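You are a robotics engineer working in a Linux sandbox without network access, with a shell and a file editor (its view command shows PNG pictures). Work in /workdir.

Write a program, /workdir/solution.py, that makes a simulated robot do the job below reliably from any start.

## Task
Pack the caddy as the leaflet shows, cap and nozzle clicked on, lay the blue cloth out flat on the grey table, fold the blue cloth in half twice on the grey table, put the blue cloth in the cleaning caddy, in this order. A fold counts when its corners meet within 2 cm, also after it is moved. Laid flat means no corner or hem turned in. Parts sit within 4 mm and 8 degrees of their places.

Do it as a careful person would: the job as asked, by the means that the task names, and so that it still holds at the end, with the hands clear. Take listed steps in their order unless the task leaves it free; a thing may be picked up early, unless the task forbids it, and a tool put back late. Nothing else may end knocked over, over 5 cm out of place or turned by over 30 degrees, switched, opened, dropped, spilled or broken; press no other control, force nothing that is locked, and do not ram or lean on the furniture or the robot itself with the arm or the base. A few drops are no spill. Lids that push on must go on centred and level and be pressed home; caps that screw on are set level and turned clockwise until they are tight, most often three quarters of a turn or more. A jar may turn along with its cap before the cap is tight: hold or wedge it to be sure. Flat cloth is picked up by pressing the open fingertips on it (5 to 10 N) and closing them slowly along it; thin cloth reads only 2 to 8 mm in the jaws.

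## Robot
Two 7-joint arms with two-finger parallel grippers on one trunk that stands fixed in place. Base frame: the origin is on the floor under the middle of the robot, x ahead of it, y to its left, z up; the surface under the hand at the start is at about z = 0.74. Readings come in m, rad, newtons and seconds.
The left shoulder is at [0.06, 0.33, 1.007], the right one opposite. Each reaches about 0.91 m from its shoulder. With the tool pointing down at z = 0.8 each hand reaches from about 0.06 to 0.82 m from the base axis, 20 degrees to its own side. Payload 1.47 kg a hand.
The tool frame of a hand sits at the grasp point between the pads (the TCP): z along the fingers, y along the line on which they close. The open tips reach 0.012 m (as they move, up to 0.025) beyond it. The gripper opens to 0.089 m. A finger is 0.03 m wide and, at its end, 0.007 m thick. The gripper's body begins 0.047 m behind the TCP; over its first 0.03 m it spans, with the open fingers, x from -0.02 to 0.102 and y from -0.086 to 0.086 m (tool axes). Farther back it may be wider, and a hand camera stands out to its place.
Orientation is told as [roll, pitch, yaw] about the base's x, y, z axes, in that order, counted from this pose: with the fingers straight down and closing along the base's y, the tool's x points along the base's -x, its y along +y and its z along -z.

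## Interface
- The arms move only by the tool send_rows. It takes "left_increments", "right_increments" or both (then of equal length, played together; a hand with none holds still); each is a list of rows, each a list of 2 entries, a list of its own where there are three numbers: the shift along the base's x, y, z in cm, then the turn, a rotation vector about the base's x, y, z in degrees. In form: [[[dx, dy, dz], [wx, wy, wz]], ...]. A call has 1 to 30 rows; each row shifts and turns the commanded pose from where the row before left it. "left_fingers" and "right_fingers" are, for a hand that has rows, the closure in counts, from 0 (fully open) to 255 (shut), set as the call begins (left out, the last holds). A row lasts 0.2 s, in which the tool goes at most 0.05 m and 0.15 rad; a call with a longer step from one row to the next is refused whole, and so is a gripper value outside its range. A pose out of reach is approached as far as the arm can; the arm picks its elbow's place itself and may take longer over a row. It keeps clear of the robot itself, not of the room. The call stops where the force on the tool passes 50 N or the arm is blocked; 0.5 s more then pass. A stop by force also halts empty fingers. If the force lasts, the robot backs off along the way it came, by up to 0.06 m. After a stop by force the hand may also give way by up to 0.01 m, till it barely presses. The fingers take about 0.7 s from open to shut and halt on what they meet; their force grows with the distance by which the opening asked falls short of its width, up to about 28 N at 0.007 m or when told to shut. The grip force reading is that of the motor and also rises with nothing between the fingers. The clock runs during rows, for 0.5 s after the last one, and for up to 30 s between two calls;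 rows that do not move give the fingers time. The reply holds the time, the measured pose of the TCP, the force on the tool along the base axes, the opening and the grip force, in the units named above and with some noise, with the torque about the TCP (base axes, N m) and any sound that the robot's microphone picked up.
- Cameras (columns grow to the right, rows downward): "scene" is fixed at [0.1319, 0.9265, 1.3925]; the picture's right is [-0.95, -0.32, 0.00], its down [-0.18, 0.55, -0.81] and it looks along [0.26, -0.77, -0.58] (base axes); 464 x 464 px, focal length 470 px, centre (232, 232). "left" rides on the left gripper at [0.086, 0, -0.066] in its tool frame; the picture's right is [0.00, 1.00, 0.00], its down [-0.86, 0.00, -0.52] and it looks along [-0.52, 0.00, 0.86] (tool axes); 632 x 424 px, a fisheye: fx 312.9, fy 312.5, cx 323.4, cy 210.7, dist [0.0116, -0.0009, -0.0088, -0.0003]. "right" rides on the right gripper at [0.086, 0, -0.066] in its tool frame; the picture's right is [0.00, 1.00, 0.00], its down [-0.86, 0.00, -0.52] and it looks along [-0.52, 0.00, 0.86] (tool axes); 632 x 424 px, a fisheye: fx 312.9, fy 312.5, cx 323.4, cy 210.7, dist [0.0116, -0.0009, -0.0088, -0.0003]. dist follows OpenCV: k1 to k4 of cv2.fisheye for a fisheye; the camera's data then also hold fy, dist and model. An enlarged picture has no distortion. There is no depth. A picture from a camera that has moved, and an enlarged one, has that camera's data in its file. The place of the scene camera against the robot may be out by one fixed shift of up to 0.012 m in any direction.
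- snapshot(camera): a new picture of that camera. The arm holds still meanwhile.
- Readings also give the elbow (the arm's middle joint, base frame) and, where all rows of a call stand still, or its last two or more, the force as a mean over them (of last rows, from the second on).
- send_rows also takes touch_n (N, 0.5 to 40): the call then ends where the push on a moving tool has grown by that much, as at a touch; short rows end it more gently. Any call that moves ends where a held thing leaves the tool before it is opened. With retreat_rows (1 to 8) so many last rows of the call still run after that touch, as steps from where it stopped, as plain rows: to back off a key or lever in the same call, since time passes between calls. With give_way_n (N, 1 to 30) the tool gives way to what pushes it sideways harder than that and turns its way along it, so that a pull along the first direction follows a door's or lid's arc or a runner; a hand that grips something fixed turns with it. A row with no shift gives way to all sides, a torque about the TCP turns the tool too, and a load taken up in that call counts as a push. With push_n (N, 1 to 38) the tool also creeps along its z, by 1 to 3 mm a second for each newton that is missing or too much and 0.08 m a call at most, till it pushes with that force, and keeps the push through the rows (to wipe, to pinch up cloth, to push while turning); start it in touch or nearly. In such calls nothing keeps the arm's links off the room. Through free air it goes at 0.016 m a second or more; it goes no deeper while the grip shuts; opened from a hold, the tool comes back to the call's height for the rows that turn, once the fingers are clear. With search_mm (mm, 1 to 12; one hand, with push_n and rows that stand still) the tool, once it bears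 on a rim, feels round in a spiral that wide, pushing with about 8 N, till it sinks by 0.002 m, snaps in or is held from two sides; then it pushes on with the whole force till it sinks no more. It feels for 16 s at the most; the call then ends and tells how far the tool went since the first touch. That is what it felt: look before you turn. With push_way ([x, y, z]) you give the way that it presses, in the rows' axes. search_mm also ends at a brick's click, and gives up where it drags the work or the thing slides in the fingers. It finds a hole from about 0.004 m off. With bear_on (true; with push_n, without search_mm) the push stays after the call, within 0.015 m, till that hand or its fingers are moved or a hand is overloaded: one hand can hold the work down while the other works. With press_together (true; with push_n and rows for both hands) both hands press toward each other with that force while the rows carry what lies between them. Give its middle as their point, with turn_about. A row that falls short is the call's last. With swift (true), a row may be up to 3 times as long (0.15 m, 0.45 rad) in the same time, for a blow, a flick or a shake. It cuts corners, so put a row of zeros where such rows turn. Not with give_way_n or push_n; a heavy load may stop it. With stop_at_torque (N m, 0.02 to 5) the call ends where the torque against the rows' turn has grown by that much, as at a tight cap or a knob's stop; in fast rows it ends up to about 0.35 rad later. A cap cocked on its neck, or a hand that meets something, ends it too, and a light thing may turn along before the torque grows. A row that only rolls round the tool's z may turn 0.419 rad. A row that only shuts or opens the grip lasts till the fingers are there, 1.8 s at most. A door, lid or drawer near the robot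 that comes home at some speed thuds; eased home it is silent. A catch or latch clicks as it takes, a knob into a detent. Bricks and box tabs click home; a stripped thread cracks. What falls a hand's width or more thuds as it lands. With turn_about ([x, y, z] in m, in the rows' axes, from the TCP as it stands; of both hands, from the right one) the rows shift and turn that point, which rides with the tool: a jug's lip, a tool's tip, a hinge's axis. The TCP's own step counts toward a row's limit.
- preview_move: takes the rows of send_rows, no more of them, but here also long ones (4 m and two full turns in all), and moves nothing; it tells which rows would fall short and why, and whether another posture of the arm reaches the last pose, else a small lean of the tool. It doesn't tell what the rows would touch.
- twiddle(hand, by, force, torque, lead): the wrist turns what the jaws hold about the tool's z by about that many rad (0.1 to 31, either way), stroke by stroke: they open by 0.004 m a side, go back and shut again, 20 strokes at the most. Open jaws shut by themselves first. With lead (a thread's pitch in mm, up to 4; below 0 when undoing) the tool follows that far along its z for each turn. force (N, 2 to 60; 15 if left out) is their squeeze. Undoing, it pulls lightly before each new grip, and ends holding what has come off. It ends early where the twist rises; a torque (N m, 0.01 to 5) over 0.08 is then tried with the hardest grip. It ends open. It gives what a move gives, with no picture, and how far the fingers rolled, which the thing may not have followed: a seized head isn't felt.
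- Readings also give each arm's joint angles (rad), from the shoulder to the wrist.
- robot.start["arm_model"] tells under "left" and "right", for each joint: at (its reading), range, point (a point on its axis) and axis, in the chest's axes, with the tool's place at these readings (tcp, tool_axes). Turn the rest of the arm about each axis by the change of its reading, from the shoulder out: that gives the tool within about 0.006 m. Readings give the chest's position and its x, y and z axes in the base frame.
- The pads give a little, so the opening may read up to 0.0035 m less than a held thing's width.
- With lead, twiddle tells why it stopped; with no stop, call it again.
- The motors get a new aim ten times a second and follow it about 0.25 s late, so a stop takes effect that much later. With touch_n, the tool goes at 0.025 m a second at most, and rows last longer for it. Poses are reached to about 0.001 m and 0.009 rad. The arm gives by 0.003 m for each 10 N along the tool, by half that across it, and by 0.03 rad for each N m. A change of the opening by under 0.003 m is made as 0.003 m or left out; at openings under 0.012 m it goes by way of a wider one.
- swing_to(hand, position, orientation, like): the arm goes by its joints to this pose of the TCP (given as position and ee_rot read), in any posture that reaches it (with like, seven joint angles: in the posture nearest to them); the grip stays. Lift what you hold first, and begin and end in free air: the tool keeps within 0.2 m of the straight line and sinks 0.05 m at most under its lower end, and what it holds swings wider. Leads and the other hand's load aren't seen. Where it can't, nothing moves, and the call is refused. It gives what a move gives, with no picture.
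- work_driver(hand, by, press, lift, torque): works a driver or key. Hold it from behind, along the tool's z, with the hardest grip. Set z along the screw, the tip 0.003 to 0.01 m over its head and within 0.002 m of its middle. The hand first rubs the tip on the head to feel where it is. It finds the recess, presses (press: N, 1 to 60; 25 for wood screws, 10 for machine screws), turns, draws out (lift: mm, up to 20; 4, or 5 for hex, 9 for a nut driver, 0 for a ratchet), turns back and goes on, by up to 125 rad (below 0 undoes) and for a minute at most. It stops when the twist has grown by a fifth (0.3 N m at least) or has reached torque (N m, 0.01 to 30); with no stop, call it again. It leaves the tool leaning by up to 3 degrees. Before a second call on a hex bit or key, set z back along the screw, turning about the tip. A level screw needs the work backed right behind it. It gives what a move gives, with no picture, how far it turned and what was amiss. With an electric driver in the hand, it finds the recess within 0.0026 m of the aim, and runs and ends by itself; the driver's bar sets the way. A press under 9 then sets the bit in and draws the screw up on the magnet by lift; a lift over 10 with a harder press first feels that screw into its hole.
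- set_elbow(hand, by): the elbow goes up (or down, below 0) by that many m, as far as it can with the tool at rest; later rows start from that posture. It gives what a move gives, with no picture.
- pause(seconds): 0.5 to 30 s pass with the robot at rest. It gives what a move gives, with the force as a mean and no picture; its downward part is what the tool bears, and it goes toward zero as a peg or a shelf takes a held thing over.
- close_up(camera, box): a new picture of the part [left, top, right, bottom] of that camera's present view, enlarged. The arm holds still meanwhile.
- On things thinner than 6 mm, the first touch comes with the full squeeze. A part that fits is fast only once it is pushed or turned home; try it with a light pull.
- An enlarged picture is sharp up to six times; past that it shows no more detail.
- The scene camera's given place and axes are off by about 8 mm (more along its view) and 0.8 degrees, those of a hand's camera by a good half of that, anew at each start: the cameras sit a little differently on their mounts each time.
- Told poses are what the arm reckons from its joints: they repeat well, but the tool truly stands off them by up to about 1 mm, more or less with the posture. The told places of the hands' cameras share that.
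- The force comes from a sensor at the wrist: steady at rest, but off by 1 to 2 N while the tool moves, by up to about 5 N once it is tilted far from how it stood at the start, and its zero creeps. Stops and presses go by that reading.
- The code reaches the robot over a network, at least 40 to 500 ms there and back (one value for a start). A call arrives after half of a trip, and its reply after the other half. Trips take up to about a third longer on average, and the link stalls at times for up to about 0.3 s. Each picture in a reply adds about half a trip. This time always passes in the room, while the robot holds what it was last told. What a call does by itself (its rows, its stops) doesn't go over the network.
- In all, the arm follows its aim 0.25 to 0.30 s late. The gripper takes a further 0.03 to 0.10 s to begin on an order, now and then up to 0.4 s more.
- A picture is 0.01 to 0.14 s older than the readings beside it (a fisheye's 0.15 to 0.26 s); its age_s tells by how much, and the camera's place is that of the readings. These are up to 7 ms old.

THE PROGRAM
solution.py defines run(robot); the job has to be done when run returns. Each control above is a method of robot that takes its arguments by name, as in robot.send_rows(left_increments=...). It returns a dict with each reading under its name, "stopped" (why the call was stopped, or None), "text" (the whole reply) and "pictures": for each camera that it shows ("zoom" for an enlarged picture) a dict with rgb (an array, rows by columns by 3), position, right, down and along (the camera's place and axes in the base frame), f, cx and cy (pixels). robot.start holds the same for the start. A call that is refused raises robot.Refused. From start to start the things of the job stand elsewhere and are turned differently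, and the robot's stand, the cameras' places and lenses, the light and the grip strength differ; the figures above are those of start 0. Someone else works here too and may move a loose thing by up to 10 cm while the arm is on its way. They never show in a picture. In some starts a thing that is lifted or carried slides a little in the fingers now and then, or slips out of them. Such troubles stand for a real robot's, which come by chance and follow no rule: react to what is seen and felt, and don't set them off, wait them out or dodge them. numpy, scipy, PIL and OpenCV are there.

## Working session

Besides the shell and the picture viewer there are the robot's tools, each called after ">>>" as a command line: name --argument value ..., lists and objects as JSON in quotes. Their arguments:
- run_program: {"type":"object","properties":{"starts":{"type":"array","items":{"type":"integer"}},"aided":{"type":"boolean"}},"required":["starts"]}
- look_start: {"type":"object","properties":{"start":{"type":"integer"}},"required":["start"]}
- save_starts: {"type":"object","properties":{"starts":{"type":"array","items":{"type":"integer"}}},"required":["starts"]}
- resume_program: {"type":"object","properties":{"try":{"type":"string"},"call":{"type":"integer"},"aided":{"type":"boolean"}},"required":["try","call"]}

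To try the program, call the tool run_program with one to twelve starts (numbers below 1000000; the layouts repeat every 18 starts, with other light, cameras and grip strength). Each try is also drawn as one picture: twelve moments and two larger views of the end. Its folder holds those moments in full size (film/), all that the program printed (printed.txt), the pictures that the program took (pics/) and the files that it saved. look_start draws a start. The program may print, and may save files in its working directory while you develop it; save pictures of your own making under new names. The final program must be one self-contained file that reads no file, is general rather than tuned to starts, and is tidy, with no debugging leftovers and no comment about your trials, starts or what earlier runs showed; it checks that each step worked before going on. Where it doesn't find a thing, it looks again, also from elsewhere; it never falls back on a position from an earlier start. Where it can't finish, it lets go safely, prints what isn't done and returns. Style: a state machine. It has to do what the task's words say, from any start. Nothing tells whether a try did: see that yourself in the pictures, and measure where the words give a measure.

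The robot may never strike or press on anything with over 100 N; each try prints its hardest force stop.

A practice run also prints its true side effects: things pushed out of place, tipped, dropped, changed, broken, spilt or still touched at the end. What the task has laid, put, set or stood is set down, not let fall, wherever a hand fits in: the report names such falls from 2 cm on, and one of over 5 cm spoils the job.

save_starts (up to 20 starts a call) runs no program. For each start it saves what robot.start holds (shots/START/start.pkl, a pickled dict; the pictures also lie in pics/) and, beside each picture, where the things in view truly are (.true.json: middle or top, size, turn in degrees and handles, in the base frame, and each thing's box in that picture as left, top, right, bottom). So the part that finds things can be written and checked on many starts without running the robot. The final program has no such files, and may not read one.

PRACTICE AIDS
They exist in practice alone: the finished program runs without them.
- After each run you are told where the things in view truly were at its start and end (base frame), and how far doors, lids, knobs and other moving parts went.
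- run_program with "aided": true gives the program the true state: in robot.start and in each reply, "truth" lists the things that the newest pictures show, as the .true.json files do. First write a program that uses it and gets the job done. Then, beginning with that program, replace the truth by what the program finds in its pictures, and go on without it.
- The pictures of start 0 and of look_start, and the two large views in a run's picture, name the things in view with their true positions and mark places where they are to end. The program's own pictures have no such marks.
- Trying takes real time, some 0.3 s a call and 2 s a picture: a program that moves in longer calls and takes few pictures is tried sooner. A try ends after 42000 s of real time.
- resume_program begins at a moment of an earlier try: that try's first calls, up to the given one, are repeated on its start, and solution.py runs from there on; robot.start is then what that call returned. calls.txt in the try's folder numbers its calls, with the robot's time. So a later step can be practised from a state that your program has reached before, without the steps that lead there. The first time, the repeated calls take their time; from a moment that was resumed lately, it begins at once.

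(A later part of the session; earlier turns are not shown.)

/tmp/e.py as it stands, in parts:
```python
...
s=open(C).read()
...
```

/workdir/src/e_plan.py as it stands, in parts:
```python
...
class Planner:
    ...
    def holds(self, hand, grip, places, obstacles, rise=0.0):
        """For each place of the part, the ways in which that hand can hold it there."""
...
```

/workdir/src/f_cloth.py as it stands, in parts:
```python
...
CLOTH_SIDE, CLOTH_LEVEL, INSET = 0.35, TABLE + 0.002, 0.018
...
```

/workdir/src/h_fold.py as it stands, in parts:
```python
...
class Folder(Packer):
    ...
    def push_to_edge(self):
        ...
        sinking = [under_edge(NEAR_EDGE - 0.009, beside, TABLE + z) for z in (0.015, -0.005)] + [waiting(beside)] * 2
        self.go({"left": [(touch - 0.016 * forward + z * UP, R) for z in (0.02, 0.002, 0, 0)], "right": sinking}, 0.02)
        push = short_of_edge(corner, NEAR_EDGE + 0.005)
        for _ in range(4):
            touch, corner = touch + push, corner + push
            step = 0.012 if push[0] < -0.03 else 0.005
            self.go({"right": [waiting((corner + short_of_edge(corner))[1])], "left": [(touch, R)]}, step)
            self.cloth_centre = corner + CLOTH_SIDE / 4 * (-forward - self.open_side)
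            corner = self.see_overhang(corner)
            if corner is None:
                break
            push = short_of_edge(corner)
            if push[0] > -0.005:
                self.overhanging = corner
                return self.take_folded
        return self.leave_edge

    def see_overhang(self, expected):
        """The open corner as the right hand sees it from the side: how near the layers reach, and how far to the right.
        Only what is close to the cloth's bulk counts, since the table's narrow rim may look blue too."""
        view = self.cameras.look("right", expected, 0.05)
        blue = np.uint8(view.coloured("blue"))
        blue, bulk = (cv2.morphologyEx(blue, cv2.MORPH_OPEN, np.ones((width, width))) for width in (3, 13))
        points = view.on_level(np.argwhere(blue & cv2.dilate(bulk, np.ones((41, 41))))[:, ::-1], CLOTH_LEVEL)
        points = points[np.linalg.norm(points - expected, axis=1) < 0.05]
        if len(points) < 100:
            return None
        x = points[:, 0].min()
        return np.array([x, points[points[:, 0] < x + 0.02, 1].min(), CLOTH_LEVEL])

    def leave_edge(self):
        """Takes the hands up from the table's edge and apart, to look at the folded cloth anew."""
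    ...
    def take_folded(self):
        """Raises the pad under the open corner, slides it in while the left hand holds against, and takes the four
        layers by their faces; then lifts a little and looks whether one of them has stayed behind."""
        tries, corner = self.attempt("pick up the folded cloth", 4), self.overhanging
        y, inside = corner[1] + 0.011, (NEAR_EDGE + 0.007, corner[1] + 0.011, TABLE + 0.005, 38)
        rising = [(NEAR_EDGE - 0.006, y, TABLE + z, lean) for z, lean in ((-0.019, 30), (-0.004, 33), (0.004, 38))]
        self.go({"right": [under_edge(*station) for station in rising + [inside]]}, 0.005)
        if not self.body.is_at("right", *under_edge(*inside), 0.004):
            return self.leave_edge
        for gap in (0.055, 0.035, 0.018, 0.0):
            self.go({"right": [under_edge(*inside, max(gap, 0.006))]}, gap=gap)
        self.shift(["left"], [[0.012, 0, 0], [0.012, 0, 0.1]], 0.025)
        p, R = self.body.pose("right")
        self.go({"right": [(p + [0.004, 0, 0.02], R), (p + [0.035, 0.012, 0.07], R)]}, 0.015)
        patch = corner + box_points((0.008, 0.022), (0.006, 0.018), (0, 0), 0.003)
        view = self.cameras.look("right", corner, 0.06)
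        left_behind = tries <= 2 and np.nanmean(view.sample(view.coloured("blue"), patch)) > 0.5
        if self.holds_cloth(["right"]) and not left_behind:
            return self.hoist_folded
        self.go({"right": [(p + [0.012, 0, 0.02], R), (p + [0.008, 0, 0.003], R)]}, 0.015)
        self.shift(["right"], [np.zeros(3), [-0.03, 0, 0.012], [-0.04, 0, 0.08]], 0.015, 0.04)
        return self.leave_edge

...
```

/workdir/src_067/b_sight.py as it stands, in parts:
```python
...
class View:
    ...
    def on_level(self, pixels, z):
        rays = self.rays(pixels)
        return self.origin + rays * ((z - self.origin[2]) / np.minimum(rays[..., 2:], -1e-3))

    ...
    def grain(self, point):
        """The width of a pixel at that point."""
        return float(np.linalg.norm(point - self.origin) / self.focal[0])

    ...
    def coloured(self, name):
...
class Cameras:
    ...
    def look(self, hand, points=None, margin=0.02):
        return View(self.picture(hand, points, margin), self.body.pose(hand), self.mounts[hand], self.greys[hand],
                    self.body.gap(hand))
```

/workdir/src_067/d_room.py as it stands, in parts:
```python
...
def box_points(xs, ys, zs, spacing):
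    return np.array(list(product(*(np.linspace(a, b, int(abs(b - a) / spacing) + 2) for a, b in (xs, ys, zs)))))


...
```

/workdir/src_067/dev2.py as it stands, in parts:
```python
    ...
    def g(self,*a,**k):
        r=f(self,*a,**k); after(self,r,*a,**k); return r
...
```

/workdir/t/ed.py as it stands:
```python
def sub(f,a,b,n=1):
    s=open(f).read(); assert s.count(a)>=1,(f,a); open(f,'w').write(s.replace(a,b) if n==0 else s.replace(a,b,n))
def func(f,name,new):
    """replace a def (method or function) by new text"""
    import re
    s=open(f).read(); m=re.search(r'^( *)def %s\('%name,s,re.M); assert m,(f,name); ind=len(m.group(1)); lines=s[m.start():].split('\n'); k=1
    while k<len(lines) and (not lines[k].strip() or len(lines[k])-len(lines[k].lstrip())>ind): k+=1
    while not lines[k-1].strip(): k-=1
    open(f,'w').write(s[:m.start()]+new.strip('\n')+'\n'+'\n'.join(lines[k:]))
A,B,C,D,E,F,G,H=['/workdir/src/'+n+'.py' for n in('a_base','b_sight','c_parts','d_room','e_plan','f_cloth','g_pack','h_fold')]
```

View /workdir/v/a.png

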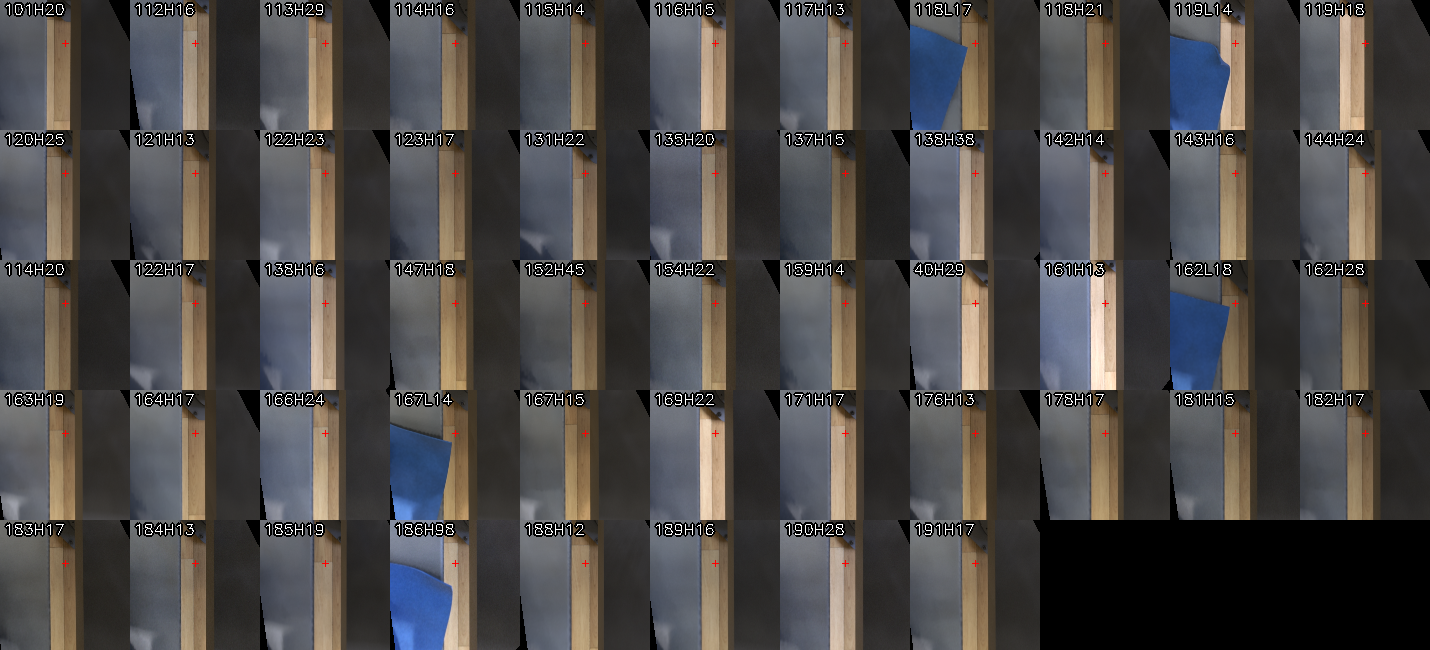

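```bash
cd /workdir && python3 - <<'E'
exec(open('t/ed.py').read())
func(H,'see_overhang','''
    def see_overhang(self, expected):
        """The open corner as the right hand sees it from the side: how near the layers reach, and how far to the right.
        Narrow streaks don't count, since the table's rim may look blue too."""
        view = self.cameras.look("right", expected, 0.05)
        disc = cv2.getStructuringElement(cv2.MORPH_ELLIPSE, (int(0.005 / view.grain(expected)) | 1,) * 2)
        blue = cv2.morphologyEx(np.uint8(view.coloured("blue")), cv2.MORPH_OPEN, disc)
        points = view.on_level(np.argwhere(blue)[:, ::-1], CLOTH_LEVEL)
        points = points[np.linalg.norm(points - expected, axis=1) < 0.05]
        if len(points) < 100:
            return None
        x = points[:, 0].min()
        return np.array([x, points[points[:, 0] < x + 0.015, 1].min(), CLOTH_LEVEL])
''')
sub(H,'box_points((0.008, 0.022), (0.006, 0.018), (0, 0), 0.003)','box_points((0.015, 0.035), (0.012, 0.04), (0, 0), 0.003)')
sub(H,'''patch)) > 0.5''','''patch)) > 0.4''')
E
cat > t/sp.py <<'E'
import re,glob,sys,numpy as np
np.set_printoptions(linewidth=200,suppress=True,precision=1)
R=[]
for f in sorted(glob.glob('/workdir/runs/0[5-9]*/log.txt')):
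    if int(f.split('/')[3][:3])<int(sys.argv[1]): continue
    L=open(f).read(); g=lambda s:(re.findall(r'%s gaps[^\n]*SPREAD xy (\d+) 3d (\d+) (\[\[.*?\]\])'%s,L) or [None])[-1]
    S=[g(s) for s in('PUSH_TO_EDGE','TAKE_FOLDED','HOIST_FOLDED','STOW_FOLDED','CHECK_STOWED')]
    if S[0] and S[4]:
        R.append(S); print(f.split('/')[3].replace('_start',' '),*['%s/%s'%s[:2] if s else '-' for s in S],S[0][2].replace(' ',''),(S[3] or 'xx-')[2].replace(' ',''),S[4][2].replace(' ',''))
E
python3 t/sp.py 55
```

```text
055 101 11/20 11/19 14/20 12/19 20/23 [[-4,3,1],[-4,-2,10],[3,-5,17],[5,6,0]] [[-1,3,12],[1,-2,16],[2,-7,15],[-1,5,0]] [[-9,-4,2],[5,-1,8],[9,5,14],[-4,2,0]]
055 112 13/20 12/20 11/16 10/16 10/12 [[5,-5,15],[2,1,0],[-5,4,0],[-1,2,12]] [[1,-5,12],[-1,-1,0],[-1,5,15],[0,1,14]] [[-1,2,11],[-2,4,0],[4,-4,1],[-1,-1,10]]
055 113 10/14 11/15 17/29 6/28 12/14 [[-4,1,1],[-4,1,10],[0,-3,11],[7,1,0]] [[-1,2,24],[0,2,28],[1,-4,26],[-1,-2,0]] [[2,-6,7],[0,-3,11],[0,3,12],[0,6,0]]
055 114 8/14 9/15 8/16 7/14 9/18 [[-3,-4,1],[-2,2,6],[0,3,13],[4,-1,0]] [[0,-3,12],[1,1,13],[1,3,14],[-1,-1,0]] [[-4,4,2],[0,1,9],[2,-3,18],[1,-1,0]]
055 115 7/13 6/15 8/14 7/12 14/17 [[-4,1,2],[-2,0,12],[2,-3,11],[3,3,0]] [[-1,1,10],[1,0,12],[2,-4,10],[-2,3,0]] [[3,-6,2],[-2,3,11],[-4,7,11],[2,-3,0]]
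055 116 5/11 5/11 10/15 9/13 15/19 [[-1,2,2],[-1,-2,9],[0,-3,10],[3,2,0]] [[-1,3,8],[1,-3,10],[2,-5,10],[-2,4,0]] [[0,8,7],[-2,-6,14],[0,-7,15],[1,5,0]]
055 117 7/13 6/12 6/13 5/12 5/14 [[1,-2,2],[-1,2,5],[-3,2,11],[3,-3,0]] [[-1,-2,6],[1,3,9],[2,1,12],[-2,-2,0]] [[1,3,2],[0,-2,8],[-1,-2,14],[1,2,0]]
055 118 15/17 17/22 16/21 14/19 17/18 [[7,-1,3],[-6,6,6],[-3,3,12],[3,-8,0]] [[0,-4,1],[0,6,14],[1,5,15],[-1,-8,0]] [[4,5,2],[-7,-5,5],[-5,-3,8],[8,4,0]]
055 119 8/14 8/13 10/18 7/17 4/6 [[0,2,3],[-3,1,6],[0,-6,11],[4,2,0]] [[-1,3,10],[1,1,16],[2,-4,16],[-2,2,0]] [[0,-1,2],[-2,-1,3],[2,1,6],[0,1,0]]
055 120 14/17 14/17 16/25 11/23 9/16 [[2,-4,2],[-3,2,7],[-5,6,10],[6,-4,0]] [[-1,-4,10],[0,2,18],[1,7,21],[-1,-3,0]] [[3,0,1],[-2,-1,12],[-3,-4,13],[1,5,0]]
055 121 12/17 10/16 11/13 11/12 10/14 [[-1,-2,1],[0,-1,10],[3,-5,12],[-3,6,0]] [[-1,-1,6],[0,-1,7],[1,-5,6],[-1,6,0]] [[2,-2,4],[-1,1,9],[-2,5,10],[-1,-5,0]]
059 123 6/16 6/17 10/17 5/15 9/13 [[0,-1,2],[-3,-1,12],[0,1,16],[3,2,0]] [[-1,-2,7],[1,-2,15],[2,1,13],[-2,3,0]] [[2,1,2],[-5,1,9],[0,-1,10],[4,-2,0]]
059 131 19/21 18/20 22/22 22/22 14/17 [[-2,-1,0],[1,-5,9],[3,-6,9],[-1,13,0]] [[-1,-1,4],[0,-6,6],[1,-8,5],[-1,14,0]] [[2,-5,1],[4,4,8],[2,7,10],[-6,-6,0]]
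059 135 14/21 14/20 11/20 9/18 10/14 [[1,-3,1],[-4,5,7],[-2,3,18],[7,-4,0]] [[-1,-4,7],[1,5,12],[2,3,17],[-2,-4,0]] [[-1,2,3],[1,-4,8],[0,-5,11],[-1,5,0]]
059 137 10/14 10/14 10/15 8/13 10/17 [[-4,-2,1],[-4,0,4],[3,-3,13],[5,4,0]] [[-1,-1,12],[0,-1,13],[1,-3,11],[-1,5,0]] [[-3,-5,1],[1,-2,7],[3,4,15],[0,1,0]]
059 142 5/14 7/14 9/14 8/13 4/13 [[-1,-2,2],[-1,4,10],[0,0,14],[1,-1,0]] [[0,-3,6],[0,5,12],[1,2,12],[-1,-2,0]] [[2,1,3],[0,-2,10],[-2,2,13],[1,0,0]]
059 143 8/14 8/13 9/16 9/15 7/12 [[-2,1,2],[-3,3,13],[2,-4,12],[3,1,0]] [[-1,0,10],[1,4,15],[2,-5,13],[-2,2,0]] [[-2,-2,2],[-2,-2,12],[3,3,10],[0,0,0]]
059 144 12/19 13/19 13/24 11/22 10/18 [[-1,-6,1],[-1,4,5],[-5,3,15],[7,-2,0]] [[-1,-6,13],[0,4,15],[1,3,22],[-1,-2,0]] [[3,-2,0],[-4,0,10],[-3,-2,15],[5,5,0]]
062 114 9/16 10/18 11/20 7/20 18/19 [[-1,4,3],[-4,1,14],[1,-3,14],[5,-1,0]] [[-1,3,13],[0,2,20],[1,-3,17],[-1,-1,0]] [[6,8,3],[-4,0,9],[-4,-8,9],[2,1,0]]
062 122 9/11 10/12 10/17 9/15 11/15 [[-1,-4,2],[-1,5,4],[-1,3,8],[4,-3,0]] [[-1,-3,10],[0,5,12],[1,3,14],[-1,-4,0]] [[6,1,2],[-3,-3,7],[-5,-1,13],[3,3,0]]
062 138 11/11 10/10 9/16 8/15 9/19 [[-1,3,1],[-5,0,8],[5,-5,6],[2,0,0]] [[-1,4,11],[1,0,15],[2,-4,11],[-2,1,0]] [[2,-4,2],[2,1,11],[-4,3,19],[-2,1,0]]
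062 147 12/13 13/14 11/18 12/17 10/12 [[-1,4,1],[-4,-4,7],[1,-4,8],[5,4,0]] [[-1,6,12],[0,-3,16],[1,-6,14],[-1,3,0]] [[-1,-5,2],[5,1,9],[2,5,8],[-4,-1,0]]
062 152 30/30 30/30 28/45 17/44 4/9 [[-7,-4,0],[-7,-5,3],[-4,-4,5],[18,12,0]] [[-1,-4,32],[0,-6,35],[1,-2,42],[-1,11,0]] [[-2,2,5],[-1,-1,7],[0,-1,9],[2,-1,0]]
062 154 9/9 9/9 12/22 4/21 8/17 [[1,0,1],[-4,1,3],[-3,1,5],[6,-2,0]] [[-1,-2,10],[0,-1,17],[1,2,21],[-1,0,0]] [[2,0,3],[0,-1,10],[-4,-2,15],[3,3,0]]
062 159 11/12 11/12 10/14 10/14 6/15 [[2,-7,1],[-2,5,5],[-1,1,9],[2,1,0]] [[-1,-5,7],[1,5,13],[2,1,13],[-2,0,0]] [[0,1,2],[1,3,8],[1,-2,15],[-1,-3,0]]
062 40 14/23 15/23 19/29 17/29 18/21 [[-3,-7,3],[-2,3,1],[8,-3,0],[-1,7,19]] [[0,-7,20],[-1,2,15],[-1,-5,0],[1,10,25]] [[4,0,2],[3,-5,1],[-4,11,0],[-4,-8,9]]
063 161 5/15 6/16 8/13 8/12 6/10 [[-1,1,2],[-2,1,12],[1,-3,14],[1,2,0]] [[-1,0,5],[1,0,9],[2,-4,9],[-2,4,0]] [[0,0,2],[-4,-2,9],[1,2,8],[1,0,0]]
063 162 16/18 14/17 17/28 11/27 13/14 [[4,-2,2],[-4,6,5],[-4,2,13],[4,-8,0]] [[-1,-1,13],[-1,5,23],[2,3,26],[-1,-6,0]] [[1,-2,1],[-4,-3,2],[-2,-3,7],[3,9,0]]
063 163 11/15 11/15 11/19 6/18 13/15 [[-1,3,0],[-5,0,11],[-2,-3,13],[7,1,0]] [[-1,2,11],[1,1,18],[1,-3,18],[-1,1,0]] [[0,7,2],[-2,-3,10],[-1,-6,10],[2,3,0]]
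063 164 12/18 12/17 13/17 12/16 10/16 [[-4,0,1],[-1,0,12],[3,-6,14],[1,6,0]] [[-1,1,12],[1,1,13],[2,-7,11],[-2,6,0]] [[3,-4,5],[0,1,12],[-2,5,14],[-2,-3,0]]
063 166 8/9 9/10 15/24 9/23 12/16 [[-1,5,1],[-4,-3,4],[2,-3,5],[2,2,0]] [[-1,5,16],[0,-3,22],[1,-4,17],[-1,4,0]] [[3,-3,0],[4,-3,10],[-2,-1,13],[-5,6,0]]
063 167 7/14 17/19 8/15 6/14 10/15 [[-1,1,1],[-3,2,7],[4,-1,14],[1,-4,0]] [[-1,3,10],[1,1,14],[2,-3,10],[-2,1,0]] [[1,-3,2],[0,-4,7],[-2,6,14],[0,1,0]]
063 169 9/14 11/15 12/22 3/20 5/15 [[-2,-1,2],[-2,1,9],[-2,0,11],[7,1,0]] [[-1,-1,16],[0,2,19],[2,1,20],[-1,-1,0]] [[3,-1,2],[-1,-2,12],[-2,-1,15],[-2,2,0]]
063 171 9/18 10/19 9/17 9/17 10/15 [[1,-4,2],[-3,5,6],[-2,1,17],[5,-1,0]] [[0,-5,8],[0,4,13],[2,0,17],[-1,2,0]] [[1,3,3],[2,-5,8],[1,-2,13],[-2,5,0]]
067 176 14/20 13/22 9/13 8/11 8/17 [[-4,0,1],[-3,6,5],[7,-4,18],[-1,-1,0]] [[-1,1,9],[1,3,11],[2,-5,8],[-2,1,0]] [[4,-2,1],[-4,-4,6],[-3,4,16],[3,2,0]]
067 178 8/15 8/14 12/17 13/16 13/16 [[-2,3,2],[-2,-1,10],[3,-5,13],[1,3,0]] [[-1,4,8],[1,-2,11],[2,-8,10],[-2,5,0]] [[0,-5,5],[1,2,10],[-1,8,11],[0,-4,0]]
067 181 7/12 8/12 9/15 9/14 16/19 [[-3,2,2],[-1,-2,10],[1,-4,10],[3,3,0]] [[-1,4,12],[0,-1,14],[1,-5,11],[-1,3,0]] [[-3,8,2],[0,-5,10],[2,-8,11],[1,4,0]]
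067 182 8/13 8/14 10/17 7/15 11/18 [[2,-3,2],[-2,0,10],[-4,3,11],[3,-1,0]] [[-1,-3,6],[1,0,11],[2,4,14],[-2,-2,0]] [[0,4,2],[1,-4,11],[-2,-6,14],[1,5,0]]
067 183 8/15 9/13 12/17 8/15 7/15 [[-1,2,1],[-2,-4,11],[-3,-1,13],[5,2,0]] [[-1,4,10],[0,-4,14],[1,-2,15],[-1,3,0]] [[0,-4,3],[4,1,11],[0,2,15],[-3,0,0]]
067 184 6/16 5/15 8/13 6/13 7/17 [[-2,1,2],[-1,-2,5],[2,-3,15],[1,3,0]] [[-1,1,9],[0,-2,12],[1,-3,12],[-1,3,0]] [[2,-2,3],[1,0,6],[-4,2,17],[0,-1,0]]
067 185 16/19 16/19 16/19 15/18 21/23 [[-4,2,1],[0,-3,12],[3,-7,11],[2,9,0]] [[-1,3,13],[1,-2,11],[2,-8,11],[-2,7,0]] [[-1,-11,2],[2,5,9],[2,10,11],[-4,-4,0]]
067 186 10/16 10/16 41/98 - 72/73 [[-3,1,2],[0,-3,10],[-1,-4,12],[5,5,0]] - [[-8,20,12],[-16,8,8],[-14,6,9],[39,-35,0]]
067 188 5/12 6/11 5/12 2/11 9/11 [[0,0,2],[-1,-1,9],[-2,0,11],[3,1,0]] [[-1,-1,5],[1,-1,9],[1,0,11],[-1,1,0]] [[1,5,2],[-3,-4,7],[-1,-4,8],[1,4,0]]
067 189 11/16 12/17 9/16 10/14 9/16 [[0,-5,2],[-3,6,6],[-2,2,15],[4,-3,0]] [[-1,-6,6],[0,5,11],[1,2,14],[-1,0,0]] [[2,4,3],[-1,-5,7],[-3,-3,14],[1,4,0]]
067 190 16/22 17/23 19/28 15/28 19/20 [[-1,-2,0],[-2,5,13],[-5,5,16],[7,-7,0]] [[-1,-5,13],[0,4,18],[1,8,24],[-1,-7,0]] [[8,0,2],[-5,-2,7],[-8,-5,7],[7,7,0]]
067 191 7/13 6/13 8/17 7/15 4/15 [[-1,-4,1],[-1,2,11],[-1,2,13],[3,2,0]] [[-1,-5,10],[1,2,14],[2,2,15],[-2,0,0]] [[0,-2,2],[-1,0,12],[-1,2,15],[1,0,0]]
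```

```bash
cd /workdir && cat t/f3.py; cat exp/c1.py | head -120
```

```text
import re,glob,sys,json
rows=[]
for f in sorted(glob.glob('runs/%s*/log.txt'%(sys.argv[1] if len(sys.argv)>1 else '0[456]'))):
    g=None; mid=None
    for l in open(f):
        l=re.sub(r'\s+',' ',l).strip().replace('[ ','[')
        if g and l.startswith('square'): mid=(re.search(r'MISS \d+ (\d+) .*\] (\[.*\])',l) or re.search(r'(SPREAD)(.*?)\[',l) or [0,'?','?']); mid=mid[1]
        m=re.match(r'#(\d+) t=\d+ real=\d+ ([A-Z_]+) gaps (\S+) (\S+) apart (\d+)(.*)',l)
        if not m: continue
        n,r=m.group(2),m.group(6)
        if n=='SECOND_FOLD': f1=(re.search(r'MISS \d+ \d+ .*\] (\[.*)',r) or [0,''])[1]
        if n=='CLOSE_SECOND_FOLD': g=m.group(3,4); pin=(re.search(r'MISS \d+ \d+ .*\] (\[.*)',r) or [0,''])[1]; mid=None
        if n=='CHECK_SECOND_FOLD' and g:
            s=re.search(r'xy (\d+) 3d (\d+)',r)
            try: v=[int(x) for x in f1.strip('[]').split()]
            except: v=[0,0,0]
            if v: rows.append((v[0]*(-1 if v[2]>0 else 1),f[5:-8].replace('_start','_'),'%s/%s'%g,f1,'pin',pin,'mid',mid,s.group(1,2) if s else 'EAR'))
            g=None
for r in sorted(rows,key=lambda r:r[0]): print(*r)
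def ti(v): return np.round(1000*np.asarray(v)).astype(int)
def CT():
    t=truth('blue cloth'); return (np.array(t['own_corners']),t) if t else (None,None)
def cloth_line():
    C,t=CT()
    if C is None: return ''
    d=lambda i,j:np.linalg.norm(C[i]-C[j]); sp=max(d(i,j) for i in range(4) for j in range(4))
    s='open %.2f top %d '%(t['lies_open'],1000*(t['top_z']-.74))
    if sp<.1: m=at_height(C.mean(0),C[:,2].min()); return s+'SPREAD xy %d 3d %d %s at %s'%(1000*max(np.linalg.norm((p-q)[:2]) for p in C for q in C),1000*sp,ti(C-m).tolist(),ti(m))
    for a,b,c,e in((0,3,1,2),(0,1,3,2)):
        if d(a,b)+d(c,e)<.15: return s+'MISS %d %d %s %s'%(1000*d(a,b),1000*d(c,e),ti(C[b]-C[a]),ti(C[e]-C[c]))
    return s+'C %s'%ti(C-[0,0,.74]).tolist()
def cerr(c):
    C,t=CT()
    if c is None: return 'None'
    if C is None: return '?'
    e=np.linalg.norm((C-c.point)[:,:2],axis=1); return ('C%d%s'%(e.argmin(),ti(c.point-C[e.argmin()])[:2]) if e.min()<.025 else '--')+' s%.2f'%c.score
def _quad(s,o,*a): q=s.quad; say('      quad',None if q is None else 'len %s dents %s tips %s %s'%(ti(q.lengths),ti(q.dents),ti(np.linalg.norm(q.tips-q.points,axis=1)),[cerr(Corner(p,0,0))[:-6] for p in q.points]),'#%d'%_N[0])
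wrap(Folder,'look_at_folded',_quad)
wrap(Folder,'holds_cloth',lambda s,r,hs:say('      holds',[(h[0],round(1000*s.body.gap(h),1),round(float(s.body.at(h)[2]),4)) for h in hs]))
wrap(ClothPlanner,'strip_place',lambda s,r,*a:say('      strip',r.middle-.087*r.out,'turn %d'%np.degrees(azimuth_of(-r.out))))
wrap(ClothPlanner,'stowing',lambda s,r,*a:say('      stow way %d own %s cam %d ease %.2f'%(np.degrees(azimuth_of(r[1])),np.sign(s.room.slabs[CADDY].own(s.room.slabs[CADDY].centre+r[1]))[:2],np.degrees(azimuth_of(r[0][0][1][:,0])),s.ease([{'right':r[0]}],.04)[0])))
CLOTHLIM=[4,260]
def drive2(job,state,stop=None):
    try:
        while state and state.__name__!=stop:
            b=job.body; n=state.__name__
            if n=='after_packing': job.t0=b.reading['time_s']
            if hasattr(job,'t0'):
                say('#%d t=%.0f real=%.0f %s'%(_N[0],b.reading['time_s'],time.time()-_T0,n.upper()),'gaps %.1f %.1f apart %d'%(1000*b.gap('left'),1000*b.gap('right'),1000*np.linalg.norm(b.at('left')-b.at('right'))),cloth_line())
                if b.reading['time_s']-job.t0>CLOTHLIM[1] or job.attempts['find two corners of the cloth']>CLOTHLIM[0]: raise GiveUp('dev limit')
            else:
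                h=job.trip.hand if job.trip else 'left'
                say('#%d t=%.1f real=%.0f %s %s | %s %s gap %.1f'%(_N[0],b.reading['time_s'],time.time()-_T0,n.upper(),getattr(job.part,'name',''),h[0],b.at(h),1000*b.gap(h)))
                if b.reading['time_s']>LIMIT[0] or sum(job.attempts.values())>LIMIT[1] or any(v>LIMIT[2] for k,v in job.attempts.items() if k.startswith('find')):
                    say('GIVEUP dev limit',dict(job.attempts)); print('RIGID LIMIT',job.part.name)
                    if job.held is not None: raise GiveUp('holding')
                    state=job.after_packing; continue
            try: state=state()
            except GiveUp as e:
                if hasattr(job,'t0'): raise
                say('GIVEUP',e); print('GIVEUP',e); state=job.after_packing
    except GiveUp as e: say('GIVEUP',e); print('GIVEUP',e)
    finally: pickle.dump(_VIEWS,open('views.pkl','wb'))
    print(len(job.room.packed),'packed',job.steps_done,'done t=%.0f'%job.body.reading['time_s'],cloth_line()[:60])
class ClothOnly(Folder):
    def next_part(self): return self.after_packing
wrap(Outline,'square_corner',lambda s,r,*a:say('      square',cerr(r),'blunt %d'%(1000*s.distance_to(r.point)) if r else '',cloth_line()[14:],'#%d'%_N[0]))
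wrap(Worker,'confirm_slab',lambda s,r,sl,*a:hasattr(s,'t0') and say('      confirm',r,'%.2f'%s.room.slabs[sl].score,s.room.slabs[sl].centre,(truth('cleaning caddy') or {}).get('centre')))
def rep(j,tag): say('      REP',tag,'gap %.1f z %.3f'%(1000*j.body.gap('right'),j.body.at('right')[2]),cloth_line())
wrap(Folder,'see_pinch',lambda s,r,h,*a:say('      pinch',h,cerr(r),'#%d'%_N[0]))
def _ch(s,r,pl,o):
    al=sorted([*s.whole_hems(o),*s.part_hems(o)],key=lambda h:-h[0])
    say('      choose',r.__name__,[(h[0],cerr(p),'' if p.at_corner else 'P') for h,p in s.pinches.items()],*(['out %d'%np.degrees(azimuth_of(s.hem.out)),ti(s.hem.middle)[:2]] if s.hem else []),'#%d'%_N[0],'top',*['%.2f/%d %s %s;'%(m,w,cerr(p['left'])[:2],cerr(p['right'])[:2]) for m,w,p,_ in al[:3]])
wrap(Folder,'choose_hem',_ch)
wrap(Folder,'see_overhang',lambda s,r,e:say('      overhang',None if r is None else ti(r)[:2],'expected',ti(e)[:2],'tip',ti(s.body.at('right')-under_edge(.194,0,.7205)[0]),'C',ti(CT()[0]).tolist() if CT()[0] is not None else '','#%d'%_N[0]))
```

```bash
cd /workdir && cat > t/f4.py <<'E'
import re,glob,sys,numpy as np
np.set_printoptions(linewidth=200,suppress=True,precision=2)
num=lambda s:np.array([float(x) for x in re.findall(r'-?\d+\.?\d*',s)])
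rows=[]
for f in sorted(glob.glob('/workdir/runs/0[5-9]*/log.txt')):
    if int(f.split('/')[3][:3])<55: continue
    L=open(f).read()
    for m in re.finditer(r'strip \[[^\]]*\] turn (-?\d+)\n\s*lift side \S+ skew (\S+)\n(?:(?!strip \[).)*?SECOND_FOLD gaps[^\n]*MISS \d+ \d+ (\[[^\n]*\])\n\s*holds[^\n]*\n#\d+ t=\S+ real=\S+ CLOSE_SECOND_FOLD gaps (\S+) (\S+) [^\n]*top (\d+) MISS \d+ \d+ (\[[^\n]*\])\n\s*square C\d(\[[^\]]*\])[^\n]*?MISS \d+ \d+ (\[[^\n]*\]) #\d+\n#\d+ t=\S+ real=\S+ CHECK_SECOND_FOLD[^\n]*SPREAD xy (\d+) 3d (\d+) (\[\[.*?\]\]) at (\[[^\]]*\])\n(?:\s*slab[^\n]*\n)*\s*quad len (\[[^\]]*\])',L,re.S):
        turn,skew,f1,gl,gr,top,pin,sq,mid,xy,d3,C,at,ln=m.groups(); C=num(C).reshape(4,3); a=np.radians(float(turn)); end=np.array([np.cos(a),np.sin(a),0]); ac=np.array([end[1],-end[0],0])
        f1=num(f1).reshape(2,3); k=int(np.argmin(C[:,2]))
        lo=np.argsort(C[:,2]); pair=(0,3) if lo[0] in(0,3) else (1,2)
        if lo[0]+lo[1]!=3: pair=pair
        up=[i for i in range(4) if i not in pair]; d=C[up].mean(0)-C[list(pair)].mean(0)
        rows.append((d@end,d@ac,f.split('/')[3].replace('_start',' '),turn,skew,gl,gr,top,(f1@np.array([end,ac]).T).round().ravel(),(num(pin).reshape(2,3)@np.array([end,ac]).T).round().ravel()[2:],num(sq),xy,d3,num(ln)))
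for r in sorted(rows,key=lambda r:r[0]): print('%5.1f %5.1f'%r[:2],*r[2:])
E
python3 t/f4.py
```

```text
-12.6  -4.4 062 152 75 12 8.1 6.7 20 [22. 18. -2.  1.] [-3. -0.] [-1.  1.] 28 30 [180. 180. 177. 182.]
 -9.5   5.1 067 185 75 11 7.9 6.4 21 [ 7.  3. -3.  4.] [-4.  0.] [-2.  2.] 16 19 [181. 186. 176. 178.]
 -8.6   0.8 062 147 75 12 8.1 6.8 22 [ 2.  6. -1.  5.] [-0. -1.] [-5.  0.] 10 17 [183. 183. 182. 180.]
 -6.7  -0.1 063 166 78 1 7.2 14.0 22 [-2.  4.  2. -0.] [ 2. -1.] [-6. -3.] 8 9 [180. 185. 183. 180.]
 -6.7   0.2 067 186 75 9 7.6 7.6 22 [ 6.  6. -3.  5.] [-4.  0.] [-1.  0.] 10 16 [181. 185. 177. 180.]
 -6.1   4.2 066 169 75 10 7.6 7.6 20 [ 7.  3. -4.  1.] [-2. -0.] [-6.  2.] 13 18 [183. 184. 178. 177.]
 -6.0   2.8 062 40 78 3 7.1 8.4 21 [ 2.  3. -4. -0.] [-1. -1.] [-3.  1.] 8 15 [181. 184. 181. 179.]
 -5.5   2.5 067 178 75 6 6.8 9.7 21 [ 1.  2. -4.  3.] [-3. -1.] [-2.  0.] 8 15 [180. 185. 183. 180.]
 -5.5  -3.2 067 183 75 2 7.2 8.4 23 [ 1.  5. -1.  1.] [0. 1.] [-7.  1.] 8 15 [181. 181. 181. 179.]
 -5.4   0.9 067 181 81 6 7.2 7.2 20 [-0.  6. -2.  4.] [-4.  1.] [-3.  2.] 7 12 [181. 185. 179. 179.]
 -5.1   4.0 063 164 75 11 6.8 6.0 21 [ 6.  4. -7.  5.] [-8.  1.] [-2.  2.] 12 18 [179. 183. 176. 181.]
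 -4.9   4.9 066 143 66 10 7.3 6.7 21 [14. -5. -6.  3.] [-8.  0.] [-6.  3.] 18 21 [180. 179. 177. 180.]
 -4.5  -5.9 063 163 81 3 7.1 5.9 21 [-2.  7. -1.  5.] [-4. -0.] [-8. -4.] 11 15 [181. 182. 184. 179.]
 -4.2   1.9 067 184 78 7 7.7 9.1 22 [ 2.  3. -4. 11.] [-6.  0.] [-3.  0.] 6 16 [180. 179. 181. 179.]
 -3.2  -2.9 062 114 78 0 7.9 6.8 21 [ 0. 11. -3. -0.] [-2.  0.] [-4. 15.] 9 16 [180. 183. 184. 179.]
 -2.5  -0.1 062 138 81 9 6.5 6.1 22 [-2.  4.  0.  3.] [-1. -1.] [-5. -2.] 5 14 [182. 180. 184. 180.]
 -2.5   0.2 063 161 75 9 7.9 6.8 21 [ 2.  1. -9.  6.] [-6.  1.] [-4.  1.] 5 15 [181. 182. 182. 180.]
 -1.7  -2.6 067 188 75 6 7.6 6.8 20 [ 2.  4. -3. -1.] [ 1. -1.] [-4.  3.] 5 12 [180. 178. 181. 179.]
 -1.6  -9.9 062 145 81 3 8.4 6.7 21 [-4.  6. -4.  4.] [-4.  1.] [-11.  -4.] 15 18 [182. 179. 182. 180.]
 -1.0  -4.9 062 40 78 4 6.7 3.2 29 [  8.  13. -10.   8.] [-10.   8.] [-9.  2.] 14 23 [182. 174. 177. 183.]
 -0.7  -4.5 063 169 75 12 7.6 7.3 21 [ 3.  8. -6.  6.] [-5.  0.] [-4.  1.] 9 14 [182. 177. 181. 179.]
  0.3  -2.7 062 154 75 8 8.2 11.9 21 [-2.  6. -3.  7.] [-4. -2.] [-6.  2.] 8 14 [182. 179. 185. 180.]
  1.1   0.2 065 169 75 8 8.1 2.5 19 [ 3.  3. -4.  5.] [-1. 22.] [-5.  3.] 30 30 [173. 180. 194. 182.]
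  1.4 -10.2 062 156 75 18 8.5 5.4 35 [ 1.  6. -2.  8.] [-6. -0.] [-5.  0.] 14 17 [182. 177. 180. 181.]
  1.8   3.7 065 166 78 1 7.2 7.2 19 [-7.  2.  1. -1.] [1. 9.] [-9.  0.] 18 19 [176. 178. 183. 182.]
  1.9  -1.9 066 161 66 11 7.9 7.6 21 [ 1.  4. -1.  3.] [-3. -1.] [-2.  2.] 4 12 [182. 178. 181. 179.]
  2.0  -6.2 067 182 75 3 7.2 7.6 20 [-1.  1. -5.  1.] [-0. -1.] [-9. -4.] 8 13 [181. 178. 181. 180.]
  2.4  -2.7 067 191 75 13 8.0 8.0 21 [ 6.  4. -4.  5.] [-5.  0.] [-3.  1.] 7 13 [179. 179. 181. 180.]
  2.4   4.1 067 176 78 4 8.1 7.3 34 [ 0.  2. -8. 15.] [-6.  3.] [ 0. -1.] 14 20 [178. 181. 184. 179.]
  2.4  -6.3 066 170 75 13 8.0 6.5 21 [-1.  4. -4.  2.] [-4. -1.] [-6.  2.] 8 13 [182. 178. 180. 180.]
  2.5  -0.2 065 170 75 8 7.3 5.5 19 [ 0.  4. -5.  2.] [-8. -1.] [-4.  3.] 17 22 [180. 178. 177. 182.]
  2.6  -1.5 066 165 69 11 8.4 8.8 22 [3. 3. 1. 5.] [ 1. -0.] [-5.  0.] 6 14 [180. 179. 185. 178.]
  2.7   0.0 065 165 69 1 8.8 2.4 19 [-3.  6. -1.  1.] [ 1. 17.] [-11.  -4.] 23 23 [175. 178. 188. 182.]
  3.3  -1.4 066 171 75 12 6.8 8.8 22 [ 3.  3. -2.  4.] [-6. -0.] [-6.  1.] 7 18 [180. 178. 181. 181.]
  3.5  -2.5 062 149 75 13 8.0 13.2 20 [ 1.  9. -2.  6.] [-4. -2.] [-7.  1.] 23 28 [182. 175. 185. 182.]
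  3.5  -0.4 063 167 75 10 8.0 13.2 21 [ 2.  8. -3.  6.] [-2. -1.] [-3.  2.] 16 26 [180. 178. 188. 179.]
  3.7 -11.2 063 162 72 17 6.6 3.1 34 [ 5.  9. -2.  9.] [-7.  0.] [-2.  1.] 16 21 [182. 179. 181. 180.]
  3.9  -6.7 063 171 75 12 9.9 5.4 33 [ 3.  3. -5.  6.] [-9. -1.] [-5.  2.] 9 18 [182. 178. 180. 182.]
  4.7  -3.8 066 167 75 11 7.6 6.1 20 [ 6.  6. -5.  3.] [-6. -0.] [-4.  1.] 9 13 [178. 183. 181. 179.]
  5.5  -4.6 062 159 75 8 6.8 3.2 34 [11. -1. -4.  6.] [-5. -1.] [-7.  5.] 12 16 [180. 182. 179. 180.]
  5.8  -3.8 062 122 78 11 6.7 3.5 37 [ 1.  5. -3.  7.] [-8. -1.] [1. 0.] 10 16 [178. 181. 180. 181.]
  6.1 -10.0 062 114 78 21 7.9 4.0 35 [ 2.  7. -7.  2.] [-8. -2.] [-3.  3.] 16 22 [182. 178. 181. 182.]
  6.6  -6.4 067 189 75 13 7.4 5.9 34 [ 2.  4. -5.  6.] [-9. -1.] [-4.  1.] 11 16 [181. 182. 181. 180.]
  7.5  -8.7 067 190 75 7 7.6 5.3 32 [-4.  7. -2.  5.] [-6.  1.] [-7. -3.] 16 22 [183. 181. 178. 180.]
  7.8   8.0 063 168 72 22 6.4 4.8 19 [  6.   5. -11.  10.] [0. 4.] [-4.  1.] 23 24 [186. 179. 175. 181.]
  8.8 -10.2 066 162 72 22 8.6 4.7 35 [ 3.  6. -8.  6.] [-9. -1.] [-4.  0.] 15 20 [179. 186. 182. 180.]
 13.8  -6.3 063 160 75 1 4.8 4.8 30 [16. -3.  3.  1.] [2. 1.] [-3.  0.] 23 24 [176. 172. 186. 186.]
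```

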